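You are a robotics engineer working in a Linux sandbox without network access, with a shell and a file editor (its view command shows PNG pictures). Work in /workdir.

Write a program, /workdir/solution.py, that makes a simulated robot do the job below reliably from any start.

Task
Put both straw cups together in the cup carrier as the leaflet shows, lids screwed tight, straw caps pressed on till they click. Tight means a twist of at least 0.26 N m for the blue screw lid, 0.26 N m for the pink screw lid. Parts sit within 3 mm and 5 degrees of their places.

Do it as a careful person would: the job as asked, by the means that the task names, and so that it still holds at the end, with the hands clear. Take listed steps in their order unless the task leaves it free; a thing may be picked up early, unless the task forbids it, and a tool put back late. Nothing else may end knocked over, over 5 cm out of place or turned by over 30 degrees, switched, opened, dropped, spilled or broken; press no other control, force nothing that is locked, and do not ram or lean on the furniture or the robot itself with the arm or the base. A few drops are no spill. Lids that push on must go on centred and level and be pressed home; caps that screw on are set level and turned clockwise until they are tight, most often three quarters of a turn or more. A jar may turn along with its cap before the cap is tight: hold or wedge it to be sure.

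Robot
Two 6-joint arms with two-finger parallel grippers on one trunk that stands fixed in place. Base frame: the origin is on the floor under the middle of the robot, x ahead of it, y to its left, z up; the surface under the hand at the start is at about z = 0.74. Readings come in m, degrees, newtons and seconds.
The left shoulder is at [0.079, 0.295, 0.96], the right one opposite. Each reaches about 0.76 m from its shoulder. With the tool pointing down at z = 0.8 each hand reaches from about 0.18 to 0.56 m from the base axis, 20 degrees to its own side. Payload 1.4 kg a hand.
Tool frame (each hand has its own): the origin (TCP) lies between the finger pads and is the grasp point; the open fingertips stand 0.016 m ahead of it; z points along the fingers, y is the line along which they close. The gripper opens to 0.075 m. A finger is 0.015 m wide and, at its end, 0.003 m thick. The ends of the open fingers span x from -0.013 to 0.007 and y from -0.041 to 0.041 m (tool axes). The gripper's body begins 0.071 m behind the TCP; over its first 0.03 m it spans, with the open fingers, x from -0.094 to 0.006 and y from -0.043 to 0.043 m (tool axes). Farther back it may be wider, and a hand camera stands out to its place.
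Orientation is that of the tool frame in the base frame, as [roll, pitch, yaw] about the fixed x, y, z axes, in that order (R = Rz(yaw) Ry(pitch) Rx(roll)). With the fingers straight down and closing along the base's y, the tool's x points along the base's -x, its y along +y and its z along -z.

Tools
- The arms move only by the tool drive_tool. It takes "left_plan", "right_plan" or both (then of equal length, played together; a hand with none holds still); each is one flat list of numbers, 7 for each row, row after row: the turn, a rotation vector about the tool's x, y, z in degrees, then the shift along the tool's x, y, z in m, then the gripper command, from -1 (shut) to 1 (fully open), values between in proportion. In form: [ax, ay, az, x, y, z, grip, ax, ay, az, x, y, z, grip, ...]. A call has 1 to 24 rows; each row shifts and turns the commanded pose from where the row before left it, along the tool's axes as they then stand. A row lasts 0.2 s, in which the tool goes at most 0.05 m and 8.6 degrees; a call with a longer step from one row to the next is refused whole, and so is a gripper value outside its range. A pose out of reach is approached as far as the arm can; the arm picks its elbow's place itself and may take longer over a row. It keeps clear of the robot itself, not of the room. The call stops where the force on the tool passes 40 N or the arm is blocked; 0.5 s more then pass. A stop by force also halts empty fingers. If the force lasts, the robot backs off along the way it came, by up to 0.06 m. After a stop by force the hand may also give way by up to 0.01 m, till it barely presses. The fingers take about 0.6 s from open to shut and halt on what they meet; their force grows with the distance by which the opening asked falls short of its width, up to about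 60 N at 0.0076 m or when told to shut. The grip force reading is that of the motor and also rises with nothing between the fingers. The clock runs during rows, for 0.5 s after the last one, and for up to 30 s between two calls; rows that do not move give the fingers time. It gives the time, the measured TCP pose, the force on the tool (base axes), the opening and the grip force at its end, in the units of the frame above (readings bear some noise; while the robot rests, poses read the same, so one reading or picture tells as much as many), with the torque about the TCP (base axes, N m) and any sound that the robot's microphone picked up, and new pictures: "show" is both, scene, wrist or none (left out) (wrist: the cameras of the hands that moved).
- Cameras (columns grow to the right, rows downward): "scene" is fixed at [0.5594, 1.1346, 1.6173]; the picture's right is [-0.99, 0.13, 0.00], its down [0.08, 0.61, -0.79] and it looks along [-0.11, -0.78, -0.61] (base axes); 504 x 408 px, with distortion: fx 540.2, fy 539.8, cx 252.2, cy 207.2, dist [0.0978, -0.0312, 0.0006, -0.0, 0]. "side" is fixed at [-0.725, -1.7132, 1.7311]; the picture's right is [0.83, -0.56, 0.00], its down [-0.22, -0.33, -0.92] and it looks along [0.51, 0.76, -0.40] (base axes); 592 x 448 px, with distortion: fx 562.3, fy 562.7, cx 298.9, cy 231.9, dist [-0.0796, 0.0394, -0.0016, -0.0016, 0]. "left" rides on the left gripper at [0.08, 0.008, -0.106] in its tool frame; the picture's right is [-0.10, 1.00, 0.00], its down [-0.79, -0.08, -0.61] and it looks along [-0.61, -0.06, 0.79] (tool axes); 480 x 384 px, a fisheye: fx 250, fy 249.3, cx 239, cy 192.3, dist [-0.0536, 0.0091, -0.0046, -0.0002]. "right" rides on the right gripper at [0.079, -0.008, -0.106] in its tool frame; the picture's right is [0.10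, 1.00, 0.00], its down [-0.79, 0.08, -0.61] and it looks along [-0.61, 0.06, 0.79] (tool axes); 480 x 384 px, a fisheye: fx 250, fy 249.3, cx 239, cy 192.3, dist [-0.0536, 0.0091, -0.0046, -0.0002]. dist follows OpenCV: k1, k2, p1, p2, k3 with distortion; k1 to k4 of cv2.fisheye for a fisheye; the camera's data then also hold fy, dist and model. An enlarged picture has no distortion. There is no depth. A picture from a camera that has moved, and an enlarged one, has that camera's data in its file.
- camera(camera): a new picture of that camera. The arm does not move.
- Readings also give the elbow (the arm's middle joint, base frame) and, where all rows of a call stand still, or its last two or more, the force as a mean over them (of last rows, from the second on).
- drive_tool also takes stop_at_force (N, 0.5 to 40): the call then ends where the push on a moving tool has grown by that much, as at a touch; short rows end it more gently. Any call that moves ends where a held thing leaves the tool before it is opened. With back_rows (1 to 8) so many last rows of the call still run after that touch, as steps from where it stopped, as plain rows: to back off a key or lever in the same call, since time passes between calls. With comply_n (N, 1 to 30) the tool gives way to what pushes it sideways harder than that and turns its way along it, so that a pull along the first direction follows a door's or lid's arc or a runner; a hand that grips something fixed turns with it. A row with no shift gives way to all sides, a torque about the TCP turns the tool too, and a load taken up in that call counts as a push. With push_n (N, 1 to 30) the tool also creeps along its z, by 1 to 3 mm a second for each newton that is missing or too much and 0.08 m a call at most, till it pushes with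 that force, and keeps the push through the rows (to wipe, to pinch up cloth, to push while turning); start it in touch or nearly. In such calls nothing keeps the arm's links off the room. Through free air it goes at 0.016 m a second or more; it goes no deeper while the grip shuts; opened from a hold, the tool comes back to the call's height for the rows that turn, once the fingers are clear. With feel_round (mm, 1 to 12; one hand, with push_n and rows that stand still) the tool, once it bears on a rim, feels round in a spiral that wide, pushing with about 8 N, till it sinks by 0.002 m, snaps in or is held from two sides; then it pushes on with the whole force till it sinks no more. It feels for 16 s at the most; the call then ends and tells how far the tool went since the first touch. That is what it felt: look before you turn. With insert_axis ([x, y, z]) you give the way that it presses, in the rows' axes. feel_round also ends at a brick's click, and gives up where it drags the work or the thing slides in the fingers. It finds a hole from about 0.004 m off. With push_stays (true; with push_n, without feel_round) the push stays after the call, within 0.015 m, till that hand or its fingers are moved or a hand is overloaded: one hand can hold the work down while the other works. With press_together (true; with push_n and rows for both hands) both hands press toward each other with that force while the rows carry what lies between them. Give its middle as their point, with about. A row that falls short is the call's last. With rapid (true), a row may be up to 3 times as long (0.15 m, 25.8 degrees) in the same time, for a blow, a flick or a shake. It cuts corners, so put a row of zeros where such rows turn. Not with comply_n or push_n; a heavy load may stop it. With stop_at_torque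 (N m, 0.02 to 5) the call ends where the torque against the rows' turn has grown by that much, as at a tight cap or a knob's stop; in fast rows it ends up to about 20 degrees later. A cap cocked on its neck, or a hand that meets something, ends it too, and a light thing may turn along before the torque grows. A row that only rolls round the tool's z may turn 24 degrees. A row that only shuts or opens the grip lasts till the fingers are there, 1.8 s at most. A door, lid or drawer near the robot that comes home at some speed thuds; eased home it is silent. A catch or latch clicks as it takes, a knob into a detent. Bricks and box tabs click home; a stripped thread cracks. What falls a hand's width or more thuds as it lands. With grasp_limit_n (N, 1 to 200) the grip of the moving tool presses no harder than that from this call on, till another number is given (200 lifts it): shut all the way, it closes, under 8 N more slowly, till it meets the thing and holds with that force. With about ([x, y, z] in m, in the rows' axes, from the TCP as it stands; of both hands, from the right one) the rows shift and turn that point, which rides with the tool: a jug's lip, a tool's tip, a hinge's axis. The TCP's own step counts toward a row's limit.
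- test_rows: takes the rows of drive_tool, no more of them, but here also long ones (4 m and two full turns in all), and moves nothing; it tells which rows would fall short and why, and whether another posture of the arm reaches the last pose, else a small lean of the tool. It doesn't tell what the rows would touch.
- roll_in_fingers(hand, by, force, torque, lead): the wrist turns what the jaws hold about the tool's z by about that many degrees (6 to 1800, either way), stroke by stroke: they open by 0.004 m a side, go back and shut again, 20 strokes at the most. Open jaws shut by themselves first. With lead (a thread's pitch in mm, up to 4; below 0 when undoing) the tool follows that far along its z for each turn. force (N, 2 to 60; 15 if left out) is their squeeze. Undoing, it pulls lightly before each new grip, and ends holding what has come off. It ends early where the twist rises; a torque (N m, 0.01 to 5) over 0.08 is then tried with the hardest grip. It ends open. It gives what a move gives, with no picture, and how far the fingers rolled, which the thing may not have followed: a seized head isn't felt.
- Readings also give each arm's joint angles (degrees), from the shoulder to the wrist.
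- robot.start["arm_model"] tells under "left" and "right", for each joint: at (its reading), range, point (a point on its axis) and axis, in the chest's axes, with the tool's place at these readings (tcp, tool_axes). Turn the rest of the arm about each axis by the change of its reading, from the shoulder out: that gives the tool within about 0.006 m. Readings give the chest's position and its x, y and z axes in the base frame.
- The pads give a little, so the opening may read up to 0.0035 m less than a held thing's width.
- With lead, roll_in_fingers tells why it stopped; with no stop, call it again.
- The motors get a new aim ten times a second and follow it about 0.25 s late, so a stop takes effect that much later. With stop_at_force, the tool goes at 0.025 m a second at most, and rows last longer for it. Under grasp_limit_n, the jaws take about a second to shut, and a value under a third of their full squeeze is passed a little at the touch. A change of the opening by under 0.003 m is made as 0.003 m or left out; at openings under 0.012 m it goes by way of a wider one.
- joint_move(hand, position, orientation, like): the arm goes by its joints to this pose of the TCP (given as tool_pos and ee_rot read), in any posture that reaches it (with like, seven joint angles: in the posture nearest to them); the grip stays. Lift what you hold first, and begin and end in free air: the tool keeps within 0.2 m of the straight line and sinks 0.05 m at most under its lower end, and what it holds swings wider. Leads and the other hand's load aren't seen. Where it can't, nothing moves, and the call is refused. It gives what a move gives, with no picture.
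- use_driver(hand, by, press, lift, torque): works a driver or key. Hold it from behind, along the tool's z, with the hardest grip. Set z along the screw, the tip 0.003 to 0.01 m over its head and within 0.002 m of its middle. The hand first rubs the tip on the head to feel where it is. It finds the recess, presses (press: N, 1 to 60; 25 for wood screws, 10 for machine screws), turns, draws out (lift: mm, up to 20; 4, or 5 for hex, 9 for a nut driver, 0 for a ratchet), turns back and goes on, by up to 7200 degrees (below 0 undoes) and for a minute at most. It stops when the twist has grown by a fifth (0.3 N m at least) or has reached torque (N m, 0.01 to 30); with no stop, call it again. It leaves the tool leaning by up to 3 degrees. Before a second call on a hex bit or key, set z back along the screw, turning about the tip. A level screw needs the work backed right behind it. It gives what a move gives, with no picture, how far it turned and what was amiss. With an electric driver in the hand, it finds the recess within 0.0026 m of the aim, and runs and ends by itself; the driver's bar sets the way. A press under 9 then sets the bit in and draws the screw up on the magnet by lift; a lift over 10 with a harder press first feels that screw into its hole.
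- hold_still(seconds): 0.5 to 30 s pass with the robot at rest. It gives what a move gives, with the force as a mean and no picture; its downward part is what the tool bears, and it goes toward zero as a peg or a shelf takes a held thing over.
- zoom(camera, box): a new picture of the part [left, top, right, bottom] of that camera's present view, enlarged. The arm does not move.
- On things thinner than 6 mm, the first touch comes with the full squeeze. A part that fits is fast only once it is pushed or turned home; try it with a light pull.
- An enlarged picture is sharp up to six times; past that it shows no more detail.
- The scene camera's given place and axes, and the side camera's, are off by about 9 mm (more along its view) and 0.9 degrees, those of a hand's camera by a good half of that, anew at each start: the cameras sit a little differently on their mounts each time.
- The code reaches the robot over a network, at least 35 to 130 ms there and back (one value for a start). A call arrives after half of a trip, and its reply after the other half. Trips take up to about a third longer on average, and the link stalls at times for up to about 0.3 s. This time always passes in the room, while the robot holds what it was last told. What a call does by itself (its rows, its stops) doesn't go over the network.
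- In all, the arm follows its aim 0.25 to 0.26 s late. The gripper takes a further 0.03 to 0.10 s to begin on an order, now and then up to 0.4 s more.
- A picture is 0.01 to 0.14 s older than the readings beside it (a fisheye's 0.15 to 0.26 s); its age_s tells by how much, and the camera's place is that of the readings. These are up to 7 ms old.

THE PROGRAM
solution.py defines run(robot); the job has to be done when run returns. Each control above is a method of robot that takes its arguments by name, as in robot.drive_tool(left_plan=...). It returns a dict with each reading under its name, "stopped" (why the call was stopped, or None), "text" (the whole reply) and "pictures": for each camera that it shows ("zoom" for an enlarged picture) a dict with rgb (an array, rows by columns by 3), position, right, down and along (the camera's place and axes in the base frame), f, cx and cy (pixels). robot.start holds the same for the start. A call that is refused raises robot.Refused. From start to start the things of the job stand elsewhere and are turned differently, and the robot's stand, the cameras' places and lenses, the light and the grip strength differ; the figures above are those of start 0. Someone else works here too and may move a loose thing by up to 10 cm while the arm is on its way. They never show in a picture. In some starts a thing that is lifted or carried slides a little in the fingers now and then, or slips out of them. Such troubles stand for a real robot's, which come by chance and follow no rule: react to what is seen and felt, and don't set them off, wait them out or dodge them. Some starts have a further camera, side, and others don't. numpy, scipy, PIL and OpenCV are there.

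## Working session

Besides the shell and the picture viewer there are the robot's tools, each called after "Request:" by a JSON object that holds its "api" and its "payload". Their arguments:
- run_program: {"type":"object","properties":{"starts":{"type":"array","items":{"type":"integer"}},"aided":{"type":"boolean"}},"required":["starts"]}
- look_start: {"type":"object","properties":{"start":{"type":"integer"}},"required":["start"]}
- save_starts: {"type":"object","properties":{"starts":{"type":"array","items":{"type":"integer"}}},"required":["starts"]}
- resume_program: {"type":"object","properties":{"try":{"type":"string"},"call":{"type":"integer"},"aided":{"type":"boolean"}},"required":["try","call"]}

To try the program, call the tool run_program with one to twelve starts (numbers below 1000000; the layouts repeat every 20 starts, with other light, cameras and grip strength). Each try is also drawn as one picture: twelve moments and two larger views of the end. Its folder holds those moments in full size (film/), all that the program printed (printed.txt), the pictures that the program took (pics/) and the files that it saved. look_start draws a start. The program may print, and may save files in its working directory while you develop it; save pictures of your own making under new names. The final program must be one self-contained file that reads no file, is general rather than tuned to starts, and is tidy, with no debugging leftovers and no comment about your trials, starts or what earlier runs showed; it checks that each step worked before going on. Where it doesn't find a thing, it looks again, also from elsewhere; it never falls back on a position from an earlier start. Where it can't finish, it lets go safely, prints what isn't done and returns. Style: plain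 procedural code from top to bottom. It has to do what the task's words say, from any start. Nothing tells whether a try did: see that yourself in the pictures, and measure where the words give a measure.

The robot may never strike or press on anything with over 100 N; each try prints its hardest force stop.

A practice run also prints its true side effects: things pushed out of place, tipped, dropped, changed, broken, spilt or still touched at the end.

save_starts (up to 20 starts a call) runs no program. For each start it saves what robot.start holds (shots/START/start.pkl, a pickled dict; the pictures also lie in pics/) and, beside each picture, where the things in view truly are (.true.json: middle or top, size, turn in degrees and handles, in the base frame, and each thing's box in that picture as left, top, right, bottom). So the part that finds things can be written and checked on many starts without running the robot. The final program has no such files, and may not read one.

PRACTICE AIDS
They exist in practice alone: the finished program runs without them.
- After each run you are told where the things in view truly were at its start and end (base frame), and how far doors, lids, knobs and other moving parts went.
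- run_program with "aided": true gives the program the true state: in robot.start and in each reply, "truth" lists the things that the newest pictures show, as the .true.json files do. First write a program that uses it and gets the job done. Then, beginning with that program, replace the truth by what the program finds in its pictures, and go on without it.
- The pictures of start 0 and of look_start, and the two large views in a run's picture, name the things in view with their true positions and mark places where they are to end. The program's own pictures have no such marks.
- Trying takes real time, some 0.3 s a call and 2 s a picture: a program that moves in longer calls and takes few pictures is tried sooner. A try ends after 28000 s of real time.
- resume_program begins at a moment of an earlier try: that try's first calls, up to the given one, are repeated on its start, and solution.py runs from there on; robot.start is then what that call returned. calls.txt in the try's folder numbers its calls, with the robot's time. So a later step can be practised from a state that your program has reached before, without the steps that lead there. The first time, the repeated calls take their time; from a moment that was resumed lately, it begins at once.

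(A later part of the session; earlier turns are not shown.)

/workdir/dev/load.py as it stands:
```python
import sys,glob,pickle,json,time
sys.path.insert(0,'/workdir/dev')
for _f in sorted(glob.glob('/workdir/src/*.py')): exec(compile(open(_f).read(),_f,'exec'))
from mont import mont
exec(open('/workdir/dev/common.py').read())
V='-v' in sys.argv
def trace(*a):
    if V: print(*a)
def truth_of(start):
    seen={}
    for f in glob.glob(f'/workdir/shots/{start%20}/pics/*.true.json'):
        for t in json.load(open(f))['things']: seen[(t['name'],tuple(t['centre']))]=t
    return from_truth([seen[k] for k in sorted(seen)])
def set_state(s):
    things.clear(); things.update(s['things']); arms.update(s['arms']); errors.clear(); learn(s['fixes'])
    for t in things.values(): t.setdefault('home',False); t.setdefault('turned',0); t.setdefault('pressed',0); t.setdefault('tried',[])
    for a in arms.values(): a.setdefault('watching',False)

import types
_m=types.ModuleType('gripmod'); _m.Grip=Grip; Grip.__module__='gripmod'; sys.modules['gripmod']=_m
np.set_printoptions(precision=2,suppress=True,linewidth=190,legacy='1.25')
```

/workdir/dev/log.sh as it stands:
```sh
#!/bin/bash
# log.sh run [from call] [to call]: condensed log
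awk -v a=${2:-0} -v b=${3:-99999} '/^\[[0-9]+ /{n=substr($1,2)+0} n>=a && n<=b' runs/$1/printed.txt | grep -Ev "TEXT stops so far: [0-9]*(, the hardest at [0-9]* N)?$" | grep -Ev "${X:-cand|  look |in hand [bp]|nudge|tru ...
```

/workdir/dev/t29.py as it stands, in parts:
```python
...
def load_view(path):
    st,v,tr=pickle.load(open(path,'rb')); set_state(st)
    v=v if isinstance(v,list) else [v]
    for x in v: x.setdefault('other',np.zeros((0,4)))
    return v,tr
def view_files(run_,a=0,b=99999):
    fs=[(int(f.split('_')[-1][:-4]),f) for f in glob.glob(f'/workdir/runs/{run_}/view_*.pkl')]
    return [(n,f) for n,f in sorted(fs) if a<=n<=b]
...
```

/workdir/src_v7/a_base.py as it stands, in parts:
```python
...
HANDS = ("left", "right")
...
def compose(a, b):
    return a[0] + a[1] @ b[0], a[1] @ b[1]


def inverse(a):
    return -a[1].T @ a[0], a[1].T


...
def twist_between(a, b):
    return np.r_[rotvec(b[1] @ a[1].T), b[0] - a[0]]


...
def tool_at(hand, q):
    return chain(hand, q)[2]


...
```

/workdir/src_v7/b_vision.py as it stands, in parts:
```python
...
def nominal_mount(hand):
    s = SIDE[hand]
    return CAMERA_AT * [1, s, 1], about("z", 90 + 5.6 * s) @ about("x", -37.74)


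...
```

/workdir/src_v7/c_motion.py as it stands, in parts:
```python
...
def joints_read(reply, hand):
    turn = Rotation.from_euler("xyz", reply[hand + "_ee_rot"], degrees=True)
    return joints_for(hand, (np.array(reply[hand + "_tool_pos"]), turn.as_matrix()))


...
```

```bash
cd /workdir; for r in 028_start70 028_start49; do echo == $r; X='  look |in hand [bp]|nudge|truth|STATE|turned|stand by|align|entering|down|wring|press|stroke [0-9]{3} |screw|tightening|click|settled\? [a-z]* (bumper|cup|basket|lid)' W=120 dev/log.sh $r | head -75; done
```

```text
== 028_start70
[40 25s]    cand leaflet None [0.67 0.13 0.74] [-0.87  0.03  0.5 ] 0.86 [218 218 159 218]
[40 25s]    cand leaflet None [0.67 0.13 0.74] [-0.87  0.03  0.5 ] 0.84 [218 218 173 159]
[40 25s]    cand leaflet None [0.67 0.13 0.74] [-0.87  0.03  0.5 ] 0.84 [218 218 159 173]
[40 25s]    cand pink bumper None [0.32 0.17 0.74] [-0.  0.  1.] 0.84 [147 147 147 147]
[40 25s]    cand pink bumper None [0.32 0.17 0.74] [-0.  0.  1.] 0.84 [147 147 147 147]
[40 25s]    cand pink cup None [ 0.42 -0.07  0.74] [-0. -0.  1.] 0.82 [154 157 155 136]
[40 25s]    cand pink cup None [ 0.42 -0.07  0.74] [-0. -0.  1.] 0.81 [154 157 136 155]
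[40 25s]    cand blue lid None [0.48 0.31 0.74] [ 0. -0.  1.] 0.81 [107 100 103 104]
[40 25s]    cand pink lid None [ 0.67 -0.15  0.74] [0. 0. 1.] 0.81 [105 105 104 105]
[40 25s]    cand blue bumper None [0.31 0.   0.74] [-0. -0.  1.] 0.8 [147 147 147 138]
[40 25s]    cand pink cup None [ 0.42 -0.07  0.74] [-0. -0.  1.] 0.79 [154 157 155 153]
[40 25s]    cand pink cup None [ 0.42 -0.07  0.74] [-0. -0.  1.] 0.78 [154 153 157 155]
[40 25s]    cand pink cup None [ 0.42 -0.07  0.74] [-0. -0.  1.] 0.78 [154 157 155 158]
[40 25s]    cand blue cup None [0.66 0.48 0.74] [0. 0. 1.] 0.75 [150 104 147 125]
[40 25s]    cand blue cup None [0.66 0.48 0.74] [0. 0. 1.] 0.74 [104 150  72 147]
[40 25s]    cand blue cup None [0.66 0.48 0.74] [0. 0. 1.] 0.73 [104 150 147 125]
[40 25s]    cand stand None [0.58 0.01 0.74] [-0. -0.  1.] 0.71 [106 106 106 106]
[40 25s]    cand stand None [0.58 0.01 0.74] [-0. -0.  1.] 0.71 [106 106 106 106]
[40 25s]    cand stand None [0.58 0.01 0.74] [-0. -0.  1.] 0.69 [106 106 106 106]
[40 25s]    cand blue bumper None [0.48 0.31 0.74] [-0.  0.  1.] 0.69 [147 147 147 147]
[40 25s]    cand pink lid None [0.32 0.17 0.74] [0. 0. 1.] 0.58 [107 107 107 103]
[40 25s]    cand pink lid None [0.32 0.17 0.74] [0. 0. 1.] 0.58 [107 107 107 103]
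[40 25s]    cand blue lid None [0.31 0.   0.74] [0. 0. 1.] 0.55 [107 107 107 105]
[40 25s]    cand pink bumper None [ 0.44 -0.06  0.74] [0. 0. 1.] 0.43 [147 147 147 147]
[40 25s]    cand pink cup None [0.32 0.18 0.74] [-0. -0.  1.] 0.42 [155 163 156 156]
[40 25s]    cand pink cup None [0.32 0.18 0.74] [-0. -0.  1.] 0.41 [155 163 156 156]
[40 25s]    cand blue lid None [0.66 0.48 0.74] [-0.  0.  1.] 0.4 [100 106  70  75]
[40 25s]    cand pink bumper None [ 0.46 -0.05  0.74] [0. 0. 1.] 0.4 [147 147 147 147]
[40 25s]    cand blue lid None [0.75 0.05 0.74] [ 0. -0.  1.] 0.35 [105 106  94 106]
[40 25s]    cand pink bumper None [ 0.44 -0.05  0.74] [0. 0. 1.] 0.35 [147 147 147 147]
[40 25s]    cand blue bumper None [0.73 0.06 0.74] [0. 0. 1.] 0.34 [146 147 146 146]
[40 25s]    cand blue bumper None [0.73 0.06 0.74] [-0.  0.  1.] 0.34 [146 147 146 146]
[40 25s]    cand blue lid None [0.75 0.05 0.74] [ 0. -0.  1.] 0.34 [105 106  94 106]
[40 25s]    cand blue lid None [0.73 0.52 0.74] [-0. -0.  1.] 0.34 [106  78 106 106]
[40 25s]    cand pink bumper None [ 0.67 -0.15  0.74] [0. 0. 1.] 0.33 [146 147 147 146]
[40 25s]    cand pink lid None [ 0.71 -0.02  0.74] [-0. -0.  1.] 0.31 [107 106 106 106]
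[40 25s]    cand blue lid None [0.75 0.05 0.74] [ 0. -0.  1.] 0.31 [105 106  95 106]
[40 25s]    cand blue bumper None [0.72 0.07 0.74] [-0.  0.  1.] 0.3 [146 147 146 146]
[40 25s]    cand blue bumper None [0.73 0.51 0.74] [ 0. -0.  1.] 0.29 [145  82 146 145]
[40 25s]    cand stand None [ 0.39 -0.62  0.74] [ 0. -0.  1.] 0.16 [106  42  60  39]
[40 25s]    cand blue basket None [0.57 0.32 0.74] [ 0. -0.  1.] 0.9 [137 138 125 134]
[40 25s]    cand pink basket None [0.57 0.32 0.74] [ 0. -0.  1.] 0.9 [137 138 125 134]
[40 25s]    cand blue basket None [0.57 0.32 0.74] [0. 0. 1.] 0.9 [137 138 125 134]
[40 25s]    cand pink basket None [0.57 0.32 0.74] [0. 0. 1.] 0.9 [137 138 125 134]
[40 25s]    cand blue basket None [0.57 0.32 0.74] [ 0. -0.  1.] 0.9 [137 138 125 134]
[40 25s]    cand pink basket None [0.57 0.32 0.74] [ 0. -0.  1.] 0.9 [137 138 125 134]
[40 25s]    cand blue straw stand [0.58 0.04 0.74] [-0.  0.  1.] 0.84 [79 80 79 80]
[40 25s]    cand blue basket None [ 0.52 -0.17  0.74] [ 0. -0.  1.] 0.83 [133 138 139 138]
[40 25s]    cand pink basket None [ 0.52 -0.17  0.74] [ 0. -0.  1.] 0.83 [133 138 139 138]
[40 25s]    cand blue basket None [ 0.52 -0.17  0.74] [ 0. -0.  1.] 0.83 [133 138 139 138]
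[40 25s]    cand blue basket None [ 0.52 -0.17  0.74] [ 0. -0.  1.] 0.83 [138 133 139 138]
[40 25s]    cand blue basket None [ 0.52 -0.17  0.74] [ 0. -0.  1.] 0.83 [133 138 139 138]
[40 25s]    cand pink basket None [ 0.52 -0.17  0.74] [ 0. -0.  1.] 0.83 [133 138 139 138]
[40 25s]    cand pink basket None [ 0.52 -0.17  0.74] [ 0. -0.  1.] 0.83 [138 133 139 138]
[40 25s]    cand pink basket None [ 0.52 -0.17  0.74] [ 0. -0.  1.] 0.83 [133 138 139 138]
[40 25s]    cand blue basket None [ 0.52 -0.17  0.74] [ 0. -0.  1.] 0.83 [133 138 139 138]
[40 25s]    cand pink basket None [ 0.52 -0.17  0.74] [ 0. -0.  1.] 0.83 [133 138 139 138]
[40 25s]    cand blue cap None [0.36 0.3  0.75] [ 0.63 -0.78 -0.  ] 0.78 [32 42 30 38]
[40 25s]    cand blue cap None [0.36 0.3  0.75] [ 0.62 -0.78 -0.  ] 0.78 [32 42 30 38]
[40 25s]    cand blue cap None [0.36 0.3  0.75] [ 0.63 -0.78 -0.  ] 0.78 [32 42 30 38]
[40 25s]    cand blue cap None [0.36 0.3  0.75] [ 0.62 -0.78 -0.  ] 0.78 [32 42 30 38]
[40 25s]    cand blue cap None [0.38 0.29 0.75] [-0.62  0.78 -0.  ] 0.73 [38 29 42 32]
[40 25s]    cand blue cap None [0.38 0.29 0.75] [-0.62  0.79 -0.  ] 0.73 [38 29 42 32]
[40 25s]    cand blue cap None [0.38 0.29 0.75] [-0.62  0.79 -0.  ] 0.72 [38 29 42 32]
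[40 25s]    cand blue cap None [0.38 0.29 0.75] [-0.63  0.78 -0.  ] 0.72 [38 29 42 32]
[40 25s]    cand pink cap None [ 0.41 -0.16  0.75] [-0.62  0.78  0.  ] 0.7 [29 42 39 42]
[40 25s]    cand pink cap None [ 0.41 -0.16  0.75] [-0.62  0.78  0.  ] 0.7 [29 42 38 42]
[40 25s]    cand pink straw stand [ 0.57 -0.02  0.74] [0.   0.01 1.  ] 0.69 [79 56 81 81]
[40 25s]    cand pink cap None [ 0.41 -0.16  0.75] [-0.62  0.78  0.  ] 0.69 [29 42 38 42]
[40 25s]    cand pink cap None [ 0.4  -0.15  0.75] [ 0.65 -0.76  0.  ] 0.57 [42 34 32 30]
[40 25s]    cand pink cap None [ 0.4  -0.15  0.75] [ 0.65 -0.76 -0.  ] 0.57 [42 34 32 30]
[40 25s]    cand blue basket None [0.73 0.07 0.74] [ 0. -0.  1.] 0.49 [10 10 10 10]
[40 25s]    cand pink basket None [0.73 0.07 0.74] [ 0. -0.  1.] 0.49 [10 10 10 10]
[40 25s]    cand blue basket None [0.73 0.07 0.74] [0. 0. 1.] 0.47 [12 12 11 12]
[40 25s]    cand pink basket None [0.73 0.07 0.74] [0. 0. 1.] 0.47 [12 12 11 12]
== 028_start49
[15 13s]    cand pink bumper None [ 0.43 -0.27  0.74] [-0.  0.  1.] 0.87 [147 125 136 135]
[15 13s]    cand blue lid None [0.36 0.25 0.74] [-0.  0.  1.] 0.79 [107 103 107  65]
[15 13s]    cand pink cup None [ 0.59 -0.18  0.74] [-0.  0.  1.] 0.78 [157 159 158 158]
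[15 13s]    cand pink cup None [ 0.59 -0.18  0.74] [-0.  0.  1.] 0.78 [157 159 158 158]
[15 13s]    cand blue lid None [0.36 0.25 0.74] [0. 0. 1.] 0.78 [107 103 107  65]
[15 13s]    cand leaflet None [ 0.68 -0.06  0.74] [-0.87 -0.04  0.5 ] 0.76 [218 218 218 218]
[15 13s]    cand pink lid None [ 0.66 -0.36  0.74] [ 0. -0.  1.] 0.76 [104 105 105 105]
[15 13s]    cand leaflet None [ 0.68 -0.06  0.74] [-0.87 -0.04  0.5 ] 0.75 [218 218 218 182]
[15 13s]    cand blue bumper None [0.36 0.25 0.74] [-0. -0.  1.] 0.72 [147 147 147  73]
[15 13s]    cand blue bumper None [0.25 0.07 0.74] [-0. -0.  1.] 0.7 [123 147 147 147]
[15 13s]    cand blue cup None [0.47 0.13 0.74] [ 0. -0.  1.] 0.69 [156 156 157 159]
[15 13s]    cand blue cup None [0.47 0.13 0.74] [ 0. -0.  1.] 0.69 [156 156 156 159]
[15 13s]    cand blue cup None [0.47 0.13 0.74] [ 0. -0.  1.] 0.68 [156 156 156 159]
[15 13s]    cand blue cup None [0.47 0.13 0.74] [ 0. -0.  1.] 0.68 [156 156 156 159]
[15 13s]    cand blue cup None [0.47 0.13 0.74] [ 0. -0.  1.] 0.68 [156 156 156 159]
[15 13s]    cand blue bumper None [0.25 0.07 0.74] [-0. -0.  1.] 0.68 [123 147 147 147]
[15 13s]    cand blue bumper None [0.25 0.07 0.74] [-0.  0.  1.] 0.68 [123 108 147 147]
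[15 13s]    cand blue cup None [0.47 0.13 0.74] [ 0. -0.  1.] 0.68 [156 156 159 156]
[15 13s]    cand blue cup None [0.47 0.13 0.74] [ 0. -0.  1.] 0.67 [156 156 156 159]
[15 13s]    cand blue bumper None [0.36 0.25 0.74] [-0. -0.  1.] 0.66 [147 147 147 147]
[15 13s]    cand stand None [ 0.61 -0.06  0.74] [0. 0. 1.] 0.65 [106 106 106  97]
[15 13s]    cand stand None [ 0.61 -0.06  0.74] [0. 0. 1.] 0.63 [106 106 106 106]
[15 13s]    cand stand None [ 0.61 -0.06  0.74] [-0.  0.  1.] 0.63 [106 106 106 106]
[15 13s]    cand stand None [ 0.61 -0.06  0.74] [0. 0. 1.] 0.63 [106 106 106 106]
[15 13s]    cand blue bumper None [0.52 0.13 0.74] [ 0. -0.  1.] 0.54 [147 147 147 146]
[15 13s]    cand pink bumper None [ 0.66 -0.37  0.74] [ 0. -0.  1.] 0.41 [148 146 146 147]
[15 13s]    cand blue bumper None [0.52 0.13 0.74] [ 0. -0.  1.] 0.4 [147 146 146 147]
[15 13s]    cand pink lid None [ 0.43 -0.27  0.74] [-0.  0.  1.] 0.39 [ 96  95 102 103]
[15 13s]    cand pink lid None [ 0.43 -0.27  0.74] [0. 0. 1.] 0.39 [103  95 102  96]
[15 13s]    cand pink bumper None [ 0.74 -0.2   0.74] [-0.  0.  1.] 0.38 [146 146 146  82]
[15 13s]    cand blue bumper None [0.5  0.13 0.74] [ 0. -0.  1.] 0.38 [147 147 147 146]
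[15 13s]    cand blue lid None [0.52 0.13 0.74] [-0. -0.  1.] 0.37 [107 104 104 105]
[15 13s]    cand pink lid None [ 0.59 -0.18  0.74] [-0. -0.  1.] 0.37 [104 105 105 105]
[15 13s]    cand pink bumper None [ 0.73 -0.21  0.74] [-0. -0.  1.] 0.35 [146 146 146 146]
[15 13s]    cand blue lid None [ 0.76 -0.11  0.74] [0. 0. 1.] 0.33 [105 106 106 105]
[15 13s]    cand blue cup None [0.25 0.08 0.74] [0. 0. 1.] 0.31 [128 156 137 117]
[15 13s]    cand blue bumper None [ 0.73 -0.12  0.74] [0. 0. 1.] 0.31 [146 146 146 145]
[15 13s]    cand pink lid None [ 0.76 -0.19  0.74] [0. 0. 1.] 0.31 [105  78 106 105]
[15 13s]    cand blue bumper None [ 0.73 -0.12  0.74] [-0. -0.  1.] 0.3 [146 146 146 145]
[15 13s]    cand blue cup None [0.25 0.08 0.74] [-0.  0.  1.] 0.3 [128 156 115 138]
[15 13s]    cand blue bumper None [ 0.74 -0.1   0.74] [-0. -0.  1.] 0.3 [146 146 146 147]
[15 13s]    cand blue lid None [ 0.75 -0.11  0.74] [0. 0. 1.] 0.3 [105 106 106 106]
[15 13s]    cand blue lid None [ 0.76 -0.1   0.74] [0. 0. 1.] 0.29 [106 106 106 105]
[15 13s]    cand blue lid None [ 0.75 -0.12  0.74] [ 0. -0.  1.] 0.29 [105 106 106 106]
[15 13s]    cand stand None [0.47 0.65 0.74] [0. 0. 1.] 0.06 [106  62  47  51]
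[15 13s]    cand stand None [0.41 0.65 0.74] [-0.  0.  1.] 0.05 [106  32  54  24]
[15 13s]    cand stand None [0.6  0.64 0.74] [0. 0. 1.] 0.01 [106 106  93  51]
[15 13s]    cand stand None [0.64 0.65 0.74] [0. 0. 1.] -0.03 [106 106 106  71]
[15 13s]    cand blue basket None [0.58 0.06 0.74] [ 0. -0.  1.] 0.89 [126 128 117 114]
[15 13s]    cand pink basket None [0.58 0.06 0.74] [ 0. -0.  1.] 0.89 [126 128 117 114]
[15 13s]    cand blue basket None [0.58 0.06 0.74] [ 0. -0.  1.] 0.89 [127 128 117 114]
[15 13s]    cand pink basket None [0.58 0.06 0.74] [ 0. -0.  1.] 0.89 [127 128 117 114]
[15 13s]    cand blue straw stand [ 0.62 -0.03  0.74] [0.01 0.   1.  ] 0.8 [79 79 81 82]
[15 13s]    cand blue basket None [ 0.48 -0.49  0.74] [ 0. -0.  1.] 0.8 [133 140 136  86]
[15 13s]    cand pink basket None [ 0.48 -0.49  0.74] [ 0. -0.  1.] 0.8 [133 140 136  86]
[15 13s]    cand blue basket None [ 0.48 -0.49  0.74] [ 0. -0.  1.] 0.8 [133 140 136  86]
[15 13s]    cand pink basket None [ 0.48 -0.49  0.74] [ 0. -0.  1.] 0.8 [133 140 136  86]
[15 13s]    cand blue cap None [0.41 0.03 0.75] [-0.65 -0.76  0.  ] 0.79 [42 42 35 31]
[15 13s]    cand blue cap None [0.41 0.03 0.75] [-0.66 -0.75  0.  ] 0.78 [35 42 42 35]
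[15 13s]    cand blue cap None [0.41 0.03 0.75] [-0.65 -0.76  0.  ] 0.78 [42 42 30 35]
[15 13s]    cand blue cap None [0.41 0.03 0.75] [-0.65 -0.76  0.  ] 0.78 [30 35 42 42]
[15 13s]    cand pink straw stand [ 0.61 -0.09  0.75] [-0. -0.  1.] 0.77 [78 79 80 79]
[15 13s]    cand blue cap None [0.39 0.01 0.75] [ 0.66  0.76 -0.  ] 0.72 [29 42 33 39]
[15 13s]    cand blue cap None [0.39 0.01 0.75] [ 0.66  0.75 -0.  ] 0.72 [29 42 33 39]
[15 13s]    cand blue cap None [0.39 0.01 0.75] [ 0.65  0.76 -0.  ] 0.69 [42 29 42 33]
[15 13s]    cand blue cap None [0.39 0.01 0.75] [ 0.66  0.75 -0.  ] 0.69 [29 42 33 39]
[15 13s]    cand blue cap None [0.39 0.01 0.75] [ 0.65  0.76 -0.  ] 0.65 [42 24 29 42]
[15 13s]    cand pink cap None [ 0.51 -0.31  0.75] [-0.02  1.   -0.  ] 0.52 [30 38 29 39]
[15 13s]    cand pink cap None [ 0.51 -0.31  0.75] [ 0.03  1.   -0.  ] 0.52 [30 39 30 39]
[15 13s]    cand pink cap None [ 0.51 -0.29  0.75] [ 0.09 -1.    0.  ] 0.49 [42 32 42 32]
[15 13s]    cand pink cap None [ 0.51 -0.29  0.75] [ 0.09 -1.   -0.  ] 0.48 [42 32 42 32]
[15 13s]    cand pink cap None [ 0.51 -0.29  0.75] [ 0.09 -1.    0.  ] 0.47 [42 32 42 32]
[15 13s]    cand pink cap None [ 0.51 -0.29  0.75] [ 0.06 -1.    0.  ] 0.47 [42 32 42 32]
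[15 13s]    cand blue cap None [0.39 0.03 0.75] [ 0.68 -0.73  0.  ] 0.43 [32 32 42 34]
[15 13s]    cand pink cap None [ 0.5  -0.3   0.75] [1.   0.07 0.  ] 0.39 [31 31 35 33]
```

```bash
cd /workdir; head -42 runs/028_start70/calls.txt | tr '\n' ';' | cut -c1-900; echo; for r in 028_start70; do echo == $r; X='  look |in hand [bp]|nudge|truth|STATE|turned|stand by|align|entering|down|wring|press|stroke [0-9]{3} |screw|tightening|click|settled\? [a-z]* (bumper|cup|basket|lid)' W=120 dev/log.sh $r 41 330 | head -60; done;  X='  look |in hand [bp]|nudge|truth|STATE|turned|stand by|align|entering|down|wring|press|stroke [0-9]{3} |screw|tightening|click|settled\? [a-z]* (bumper|cup|basket|lid)' W=120 dev/log.sh 028_start49 16 900 | head -90
```

```text
1 2.8 s drive_tool;2 2.8 s camera;3 2.9 s camera;4 3.6 s drive_tool;5 3.7 s camera;6 4.4 s drive_tool;7 4.5 s camera;8 5.2 s drive_tool;9 7.2 s drive_tool;10 7.2 s camera;11 7.3 s camera;12 8.1 s drive_tool;13 8.1 s camera;14 8.9 s drive_tool;15 8.9 s camera;16 9.7 s drive_tool;17 12.0 s drive_tool;18 12.1 s camera;19 12.1 s camera;20 12.8 s drive_tool;21 12.9 s camera;22 13.7 s drive_tool;23 13.7 s camera;24 14.5 s drive_tool;25 16.4 s drive_tool;26 16.5 s camera;27 16.5 s camera;28 17.3 s drive_tool;29 17.3 s camera;30 18.1 s drive_tool;31 18.1 s camera;32 18.9 s drive_tool;33 22.3 s drive_tool;34 22.3 s camera;35 22.4 s camera;36 23.1 s drive_tool;37 23.1 s camera;38 23.9 s drive_tool;39 23.9 s camera;40 24.7 s drive_tool;41 54.7 s drive_tool;42 57.1 s drive_tool;

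== 028_start70
[52 65s] CHAOS drop blue bumper [0.37 0.04 0.79]
blue bumper: chaos
[56 70s]    missing {'blue bumper': (array([108]), 0.11)}
blue bumper: it has slipped out of the fingers
[62 76s]    cand blue bumper None [0.36 0.04 0.74] [-0.  0.  1.] 0.7 [294]
[62 76s] plan blue bumper 0.6 'left', 0.025, tilt=25) -15 None
[79 93s]    missing {'pink basket': (array([100]), 0.23)}
[87 99s] plan pink bumper 0.0 'left', 0.025, tilt=10) -30 None
[115 124s] plan blue cup 2.0 'left', 0.066, tilt=40) 15 None
[144 152s] plan pink cup 0.2 'left', 0.066, tilt=20) -45 None
[157 168s] CHAOS drop pink cup [ 0.44 -0.02  0.81]
[159 173s]    TEXT heard: thud
pink cup: chaos
pink cup: it has slipped out of the fingers
[166 180s]    cand pink cup None [ 0.6  -0.06  0.74] [-0. -0.  1.] 0.28 [71]
[169 185s]    cand pink cup None [ 0.66 -0.14  0.83] [-0. -0. -1.] 0.27 [151]
[178 199s]    cand pink cup
[182 209s]    cand pink cup
[185 214s]    cand pink cup None [0.43 0.08 0.74] [-0. -0.  1.] 0.3 [46]
[188 218s]    cand pink cup
[191 223s]    cand pink cup None [ 0.57 -0.    0.74] [0. 0. 1.] 0.29 [16]
[194 227s]    cand pink cup None [ 0.59 -0.07  0.77] [ 0.8 -0.6 -0. ] 0.38 [107]
[203 240s]    cand pink cup
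[207 251s]    cand pink cup pink bumper [0.43 0.06 0.74] [ 0.21 -0.05  0.98] 0.27 [69]
[216 262s]    cand pink cup
[224 269s]    cand pink cup None [ 0.46 -0.6   0.77] [ 1. -0.  0.] 0.28 [59]
[232 275s]    cand pink cup
[236 282s]    cand pink cup None [0.42 0.1  0.74] [0. 0. 1.] 0.3 [127]
[239 285s]    cand pink cup None [0.43 0.12 0.74] [-0.  0.  1.] 0.32 [32]
[242 289s]    cand pink cup
[245 294s]    cand pink cup
[254 301s]    cand pink cup
[262 307s]    cand pink cup
[270 313s]    cand pink cup
[274 318s]    cand pink cup
[277 321s]    cand pink cup
[280 325s]    cand pink cup
pink cup: the pink cup is nowhere to be seen
[291 338s]    cand pink cup None [0.42 0.08 0.74] [-0.  0.  1.] 0.25 [141]
[295 349s]    cand pink cup
[298 353s]    cand pink cup None [ 0.64 -0.04  0.83] [ 0.  0. -1.] 0.35 [32]
[301 358s]    cand pink cup None [ 0.63 -0.01  0.83] [-0. -0. -1.] 0.34 [160]
[304 364s]    cand pink cup None [ 0.67 -0.13  0.74] [-0. -0.  1.] 0.31 [189]
[313 377s]    cand pink cup
[317 389s]    cand pink cup
[320 393s]    cand pink cup None [ 0.57 -0.06  0.83] [ 0.  0. -1.] 0.29 [75]
[323 397s]    cand pink cup None [ 0.65 -0.09  0.83] [-0. -0. -1.] 0.28 [124]
[45 64s] plan pink bumper 0.0 'right', 0.025, tilt=10) 0 None
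[48 69s]    missing {'pink bumper': (array([294]), 0.0)}
pink bumper: it is not where it was
[53 74s]    cand pink bumper None [ 0.45 -0.35  0.74] [-0.  0.  1.] 0.77 [216]
[56 78s]    cand pink bumper None [ 0.45 -0.35  0.74] [-0.  0.  1.] 0.83 [294]
[56 78s] plan pink bumper 0.3 'right', 0.025, tilt=-5) -15 None
[74 102s]    missing {'pink bumper': (array([258]), 0.07)}
[82 107s]    missing {'pink bumper': (array([256]), 0.13)}
[88 111s]    missing {'pink bumper': (array([246]), 0.1)}
[95 115s]    missing {'pink bumper': (array([250]), 0.13)}
[103 121s]    missing {'pink bumper': (array([192]), 0.06)}
[105 121s]    missing {'pink bumper': (array([189]), 0.17)}
pink bumper: it has slipped out of the fingers
[111 130s]    cand pink bumper carrier [ 0.45 -0.09  0.76] [-0.11  0.19  0.97] 0.66 [250]
[114 132s]    cand pink bumper carrier [ 0.45 -0.08  0.76] [-0.11  0.19  0.98] 0.63 [254]
[114 132s] plan pink bumper 0.4 'right', 0.025, tilt=25) 60 None
[119 140s]    missing {'blue basket': (array([52]), 0.25)}
[128 148s]    missing {'blue basket': (array([27]), 0.15)}
[144 162s] plan blue cup 0.2 'left', 0.066, tilt=20) -15 None
[157 182s] CHAOS drop blue cup [0.46 0.03 0.8 ]
blue cup: chaos
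blue cup: it has slipped out of the fingers
[166 195s]    cand blue cup None [0.46 0.03 0.74] [-0.  0.  1.] 0.75 [404]
[166 195s] plan blue cup 0.2 'right', 0.066, tilt=20) 45 None
[197 231s] plan pink cup 0.4 'right', 0.066, tilt=25) 15 None
[226 258s] plan blue basket 1.0 'left', 0.075, tilt=35) -30 None
[263 299s] plan pink basket 0.0 'right', 0.075, tilt=15) -30 None
[277 319s] CHAOS drop pink basket [ 0.52 -0.38  0.81]
pink basket: chaos
pink basket: it has slipped out of the fingers
[286 332s]    cand pink basket None [ 0.52 -0.38  0.74] [ 0. -0.  1.] 0.82 [314]
[286 332s] plan pink basket 0.7 'right', 0.075, tilt=30) -15 None
[318 364s] plan blue lid 2.8 'left', 0.012, tilt=20) -15 None
[333 384s] CHAOS drop blue lid [0.43 0.13 0.82]
blue lid: chaos
blue lid: it has slipped out of the fingers
[342 397s]    cand blue lid None [0.43 0.13 0.74] [0. 0. 1.] 0.74 [215]
[342 397s] plan blue lid 3.4 'right', 0.012, tilt=30) 45 None
[423 524s] stroke 5 0.61
[430 536s] plan pink lid 3.7 'right', 0.012, tilt=35) 0 None
[515 660s] stroke 5 0.54
[522 672s] plan blue straw 2.7 'right', 0.1262, tilt=45) 30 None
[604 733s] settled? blue straw [0.4  0.54 0.03] 0.9 0.9
[604 733s] plan pink straw 1.5 'right', 0.1262, tilt=40) 15 None
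[619 754s] CHAOS drop pink straw [ 0.57 -0.08  0.84]
[620 756s]    TEXT heard: thud
pink straw: chaos
pink straw: it has slipped out of the fingers
[626 763s]    cand pink straw stand [ 0.62 -0.03  0.74] [-0. -0.  1.] 0.25 [117]
[629 766s]    cand pink straw
[632 768s]    cand pink straw
[635 771s]    cand pink straw
[638 775s]    cand pink straw
[641 778s]    cand pink straw
[644 781s]    cand pink straw stand [ 0.61 -0.09  0.74] [-0.   -0.01  1.  ] 0.32 [82]
[647 785s]    cand pink straw
[650 788s]    cand pink straw None [ 0.48 -0.08  0.74] [0.89 0.45 0.02] 0.37 [27]
[653 792s]    cand pink straw
[657 799s]    cand pink straw
[660 802s]    cand pink straw
[664 807s]    cand pink straw
[667 810s]    cand pink straw
[671 815s]    cand pink straw
[675 820s]    cand pink straw
[679 824s]    cand pink straw
[682 827s]    cand pink straw
[685 829s]    cand pink straw
pink straw: the pink straw is nowhere to be seen
[691 838s]    cand pink straw
[694 841s]    cand pink straw
[697 844s]    cand pink straw stand [ 0.61 -0.09  0.74] [-0.01  0.    1.  ] 0.27 [81]
[700 847s]    cand pink straw
[703 850s]    cand pink straw
[706 852s]    cand pink straw
[709 856s]    cand pink straw stand [ 0.61 -0.09  0.75] [-0. -0.  1.] 0.31 [84]
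[713 864s]    cand pink straw
[716 866s]    cand pink straw
[720 872s]    cand pink straw
[723 876s]    cand pink straw
[726 878s]    cand pink straw
[730 883s]    cand pink straw
[734 888s]    cand pink straw
[738 893s]    cand pink straw
[741 896s]    cand pink straw
[744 898s]    cand pink straw
pink straw: the pink straw is nowhere to be seen
[750 907s]    cand pink straw stand [ 0.62 -0.03  0.75] [-0.   -0.01  1.  ] 0.25 [125]
[753 910s]    cand pink straw None [0.42 0.12 0.74] [ 0.38 -0.92  0.02] 0.26 [14]
[756 913s]    cand pink straw stand [ 0.61 -0.09  0.74] [ 0.   -0.01  1.  ] 0.41 [82]
[759 917s]    cand pink straw
```

View /workdir/runs/028_start49/film.png

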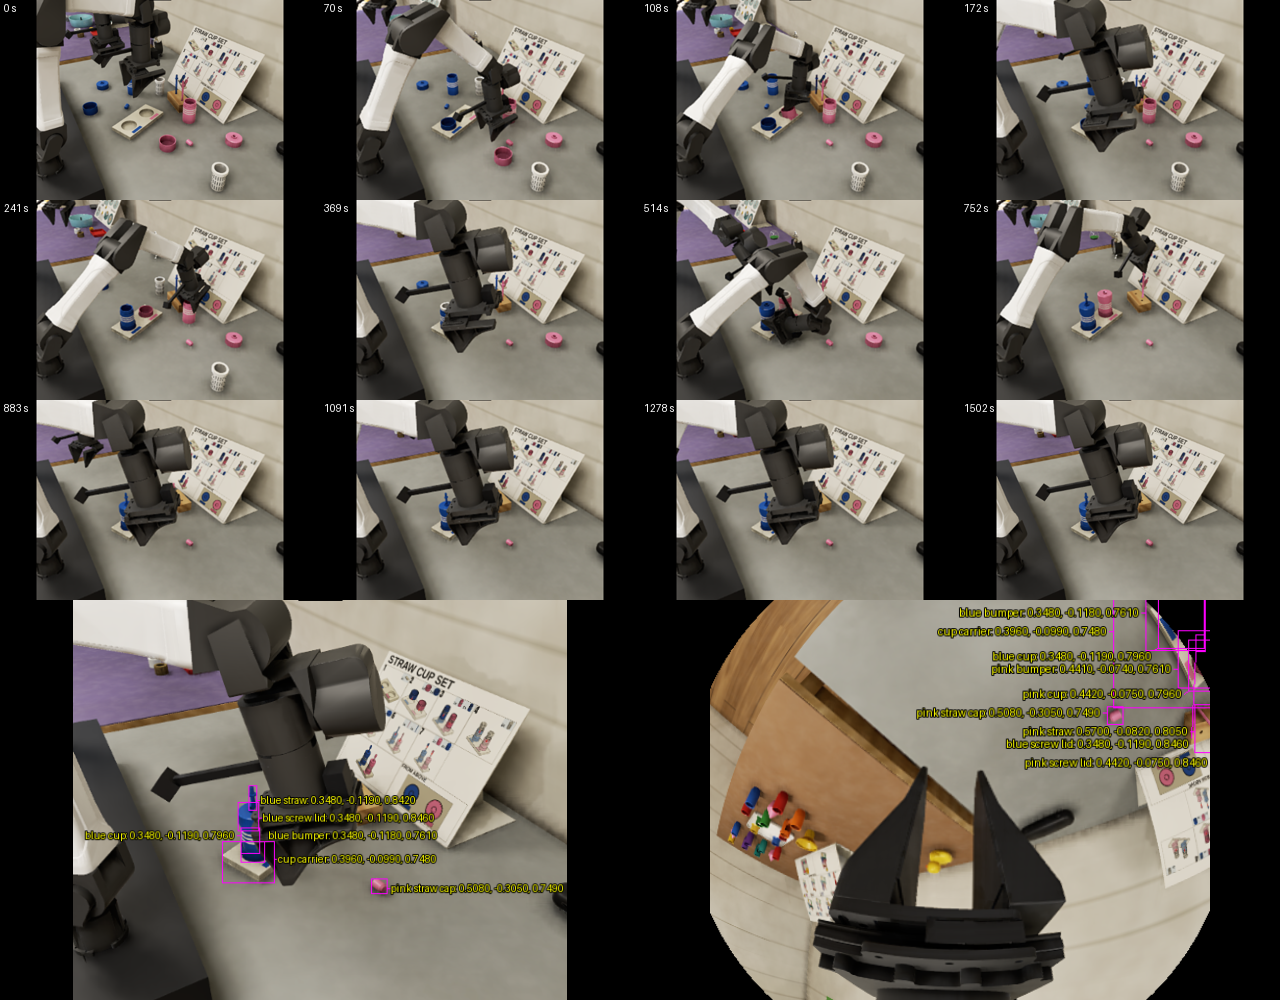

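```bash
cd /workdir; export OMP_NUM_THREADS=1 OPENBLAS_NUM_THREADS=1; python3 - <<'EOF'
exec(open('/workdir/dev/t29.py').read())
for run_ in ('028_start70','028_start49','027_start66','027_start55','026_start57','025_start54','024_start52'):
    out={}
    for n,f in view_files(run_)[:40:4]:
        vs,tr=load_view(f)
        for v in vs:
            p=v['raw'][0]; loc=compose(inverse(v['read']),(p['position'],np.c_[p['right'],p['down'],p['along']])); d=twist_between(nominal_mount(v['hand']),loc)
            out.setdefault(v['hand'],[]).append(np.r_[np.degrees(d[:3]),1000*d[3:]])
    print(run_,{h[0]:(np.mean(x,0),np.std(x,0).max().round(2)) for h,x in out.items()})
for s in range(20):
    st=pickle.load(open(f'/workdir/shots/{s}/start.pkl','rb')) if glob.glob(f'/workdir/shots/{s}/start.pkl') else None
    if st:
        o=[]
        for h in HANDS:
            p=st['pictures'][h]; loc=compose(inverse(tool_at(h,joints_read(st,h))),(p['position'],np.c_[p['right'],p['down'],p['along']])); d=twist_between(nominal_mount(h),loc); o.append((round(np.degrees(np.linalg.norm(d[:3])),2),round(1000*np.linalg.norm(d[3:]),1)))
        print(s,o,end=' ')
EOF
X='xxxx' W=190 dev/log.sh 028_start49 56 112 | cut -c1-190 | grep -v nudge
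```

```text
028_start70 {'l': (array([-0.03,  0.06, -0.02,  0.35,  0.3 , -0.46]), 0.21), 'r': (array([-0.01,  0.04,  0.03, -3.31,  0.71,  4.44]), 0.0)}
028_start49 {'r': (array([-0.  , -0.01, -0.07, -0.04, -0.2 ,  0.39]), 0.37), 'l': (array([-0.03, -0.04, -0.03,  0.06, -0.31, -0.13]), 0.0)}
027_start66 {'l': (array([-0.02, -0.1 , -0.04,  0.33, -0.33, -0.5 ]), 0.18), 'r': (array([ 0.04, -0.01, -0.02,  0.28, -0.24,  0.05]), 0.22)}
027_start55 {'l': (array([-0.05,  0.05,  0.02,  0.37,  0.16, -0.6 ]), 0.21), 'r': (array([-0.06,  0.  ,  0.06,  0.55,  0.13, -0.2 ]), 0.06)}
026_start57 {'l': (array([ 0.04, -0.06,  0.05,  0.45,  0.1 , -0.58]), 0.16), 'r': (array([ 0.03, -0.03,  0.04,  0.5 ,  0.09, -0.  ]), 0.37)}
025_start54 {'r': (array([ 0.03, -0.06, -0.  ,  0.57,  0.03,  0.01]), 0.22), 'l': (array([-0.02, -0.1 , -0.  ,  0.5 , -0.16, -0.56]), 0.14)}
024_start52 {'r': (array([-0.08, -0.01,  0.04,  0.02, -0.22,  0.06]), 0.21), 'l': (array([-0.01,  0.06,  0.06, -0.02, -0.11, -0.3 ]), 0.29)}
0 [(0.1, 0.4), (0.18, 0.5)] 1 [(0.1, 0.5), (0.17, 0.5)] 2 [(0.12, 0.7), (0.08, 0.2)] 3 [(0.07, 0.7), (0.06, 0.5)] 4 [(0.12, 0.5), (0.13, 0.5)] 5 [(0.11, 0.8), (0.08, 0.5)] 6 [(0.1, 0.5), (0.06, 0.6)] 7 [(0.15, 0.7), (0.13, 0.4)] 8 [(0.09, 0.9), (0.09, 0.2)] 9 [(0.12, 0.5), (0.1, 0.2)] 10 [(0.03, 0.7), (0.06, 0.3)] 11 [(0.08, 1.6), (0.14, 0.3)] 12 [(0.14, 0.8), (0.07, 0.4)] 13 [(0.04, 0.5), (0.04, 0.4)] 14 [(0.14, 0.8), (0.07, 0.6)] 15 [(0.12, 0.5), (0.04, 0.6)] 16 [(0.1, 0.7), (0.1, 0.2)] 17 [(0.08, 0.5), (0.1, 0.5)] 18 [(0.06, 0.3), (0.1, 0.8)] 19 [(0.17, 0.4), (0.09, 0.4)] [56 78s]   look r innov [ 0.  -0.   0.2 -0.2  1.9 -0.2] carrier:219/1.0 stand:89/0.9 bbasket:131/0.8 pcup:131/0.8 pbasket:141/1.0 plid:105/0.7 pcap:80/0.7 bbumper:18/0.6 bstraw:84/0.7 pstraw
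[56 78s]    cand pink bumper None [ 0.45 -0.35  0.74] [-0.  0.  1.] 0.83 [294]
[56 78s] plan pink bumper 0.3 'right', 0.025, tilt=-5) -15 None
[59 84s]   look r innov [-0.1 -0.3 -0.   1.5 -0.4 -0.2] carrier:40/0.9 stand:47/0.9 pbumper:294/0.8 pcup:137/0.9 pbasket:86/1.0 plid:30/1.0 pcap:27/0.4 pstraw:15/1.0 
[61 86s]   look r innov [ 0.  -0.  -0.2  0.2 -0.2  0.2] stand:23/0.9 pbumper:147/0.6 pcup:50/0.7 pbasket:93/1.0 
[65 93s]    in hand pink bumper 0.8 [242] 0 0
[65 93s]   look r innov [ 0.1 -0.1 -0.1  0.5 -1.  -0.8] stand:38/1.0 pbumper:242/0.8 pcup:139/0.8 pbasket:123/0.9 plid:16/1.0 
[68 97s]    in hand pink bumper 0.37 [246] 0 -25
[68 97s]   look r innov [ 0.   0.1  0.5  2.5 -3.  -0.9] carrier:243/0.9 stand:19/1.0 bcup:36/0.9 bbasket:106/0.8 bcap:42/1.0 pbumper:253/0.5 pcup:16/0.9 pbasket:10/0.9 bbumper:115/0.7 
[68 97s] align pink bumper [-5.66 -5.85  9.39] 2.4
        truth cup carrier [0.398, -0.099] z0.74 yaw 24 t0 | pink bumper [0.451, -0.086] z0.741 yaw -118 t17
[74 102s]    missing {'pink bumper': (array([258]), 0.07)}
[74 102s]   look r innov [ 0.1  0.1 -0.   0.2 -0.5 -0. ] carrier:352/0.6 stand:17/1.0 bcup:30/0.9 bbasket:103/0.8 bcap:42/1.0 pcup:11/0.7 pbasket:10/0.7 bbumper:91/0.7 
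[76 102s]    in hand pink bumper 0.49 [247] 0 -25
[76 102s]   look r innov [-0.   0.   0.   0.1  0.1  0. ] carrier:245/0.9 stand:17/1.0 bcup:30/0.9 bbasket:103/0.8 bcap:42/1.0 pbumper:244/0.5 pcup:11/0.9 pbasket:10/0.8 bbumper:91/0.7 
[76 102s] align pink bumper [-3.18 -6.29  6.93] 1.9
        truth cup carrier [0.398, -0.099] z0.74 yaw 24 t0 | pink bumper [0.451, -0.086] z0.741 yaw -118 t17
[82 107s]    missing {'pink bumper': (array([256]), 0.13)}
[82 107s]   look r innov [-0.2  0.  -0.  -1.5  1.8  0.3] carrier:340/0.6 stand:14/1.0 bcup:37/0.9 bbasket:108/0.8 bcap:42/1.0 bbumper:83/0.8 
[84 107s]    in hand pink bumper 0.43 [244] 0 -25
[84 107s]   look r innov [-0.1 -0.1 -0.1 -0.4  0.5 -0. ] carrier:243/0.8 stand:14/0.9 bcup:37/0.8 bbasket:105/0.8 bcap:42/1.0 pbumper:244/0.5 bbumper:83/0.7 
[84 107s] align pink bumper [-3.54 -5.61  6.62] 1.7
        truth cup carrier [0.398, -0.099] z0.74 yaw 24 t0 | pink bumper [0.451, -0.086] z0.741 yaw -118 t17
[88 111s]    missing {'pink bumper': (array([246]), 0.1)}
[88 111s]   look r innov [-0.2  0.1 -0.2  0.1 -1.1  0.3] carrier:340/0.6 stand:17/1.0 bcup:41/0.9 bbasket:108/0.9 bcap:42/1.0 bbumper:70/0.8 
[90 111s]    in hand pink bumper 0.4 [245] 0 -25
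[90 111s]   look r innov [ 0.   0.   0.   0.  -0.1 -0. ] carrier:245/0.8 stand:17/0.9 bcup:41/0.9 bbasket:106/0.8 bcap:42/1.0 pbumper:244/0.4 bbumper:70/0.8 
[90 111s] align pink bumper [-3.93 -4.67  6.82] 1.5
        truth cup carrier [0.398, -0.099] z0.74 yaw 24 t0 | pink bumper [0.451, -0.086] z0.741 yaw -118 t17
[95 115s]    missing {'pink bumper': (array([250]), 0.13)}
[95 115s]   look r innov [-0.1  0.1 -0.1 -0.3 -1.   0.2] carrier:332/0.6 stand:18/0.9 bcup:42/0.9 bbasket:109/0.8 bcap:42/1.0 pcap:16/0.8 bbumper:58/0.7 
[97 115s]    in hand pink bumper 0.44 [245] 0 -25
[97 115s]   look r innov [ 0.  -0.  -0.  -0.1 -0.1 -0. ] carrier:246/0.8 stand:18/0.8 bcup:42/0.9 bbasket:109/0.9 bcap:42/1.0 pbumper:244/0.5 pcap:16/0.8 bbumper:58/0.7 
[97 115s] align pink bumper [-2.35 -4.63  5.73] 1.5
        truth cup carrier [0.398, -0.099] z0.74 yaw 24 t0 | pink bumper [0.451, -0.086] z0.741 yaw -118 t17
[103 121s]    missing {'pink bumper': (array([192]), 0.06)}
[103 121s]   look r innov [-0.1 -0.   0.2 -0.6  0.9 -0. ] carrier:311/0.7 stand:12/0.8 bcup:34/0.9 bbasket:113/0.8 bcap:42/1.0 pcap:26/0.9 bbumper:56/0.7 
[105 121s]    in hand pink bumper 0.16 [188] 0 -25
[105 121s]    missing {'pink bumper': (array([189]), 0.17)}
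[105 121s]   look r innov [-0.1 -0.  -0.  -0.   0.2  0. ] carrier:311/0.7 stand:12/0.8 bcup:34/0.9 bbasket:113/0.8 bcap:42/1.0 pcap:26/0.8 bbumper:56/0.7 
pink bumper: it has slipped out of the fingers
[111 130s]   look r innov [-0.1  0.5  0.3 -1.2  1.8 -0.5] carrier:393/0.6 stand:102/0.9 bcup:159/0.8 bbasket:62/0.9 bcap:46/1.0 pcup:45/0.9 pbasket:10/1.0 plid:106/0.9 pcap:34/0.9 bbumper:74
[111 130s]    cand pink bumper carrier [ 0.45 -0.09  0.76] [-0.11  0.19  0.97] 0.66 [250]
```

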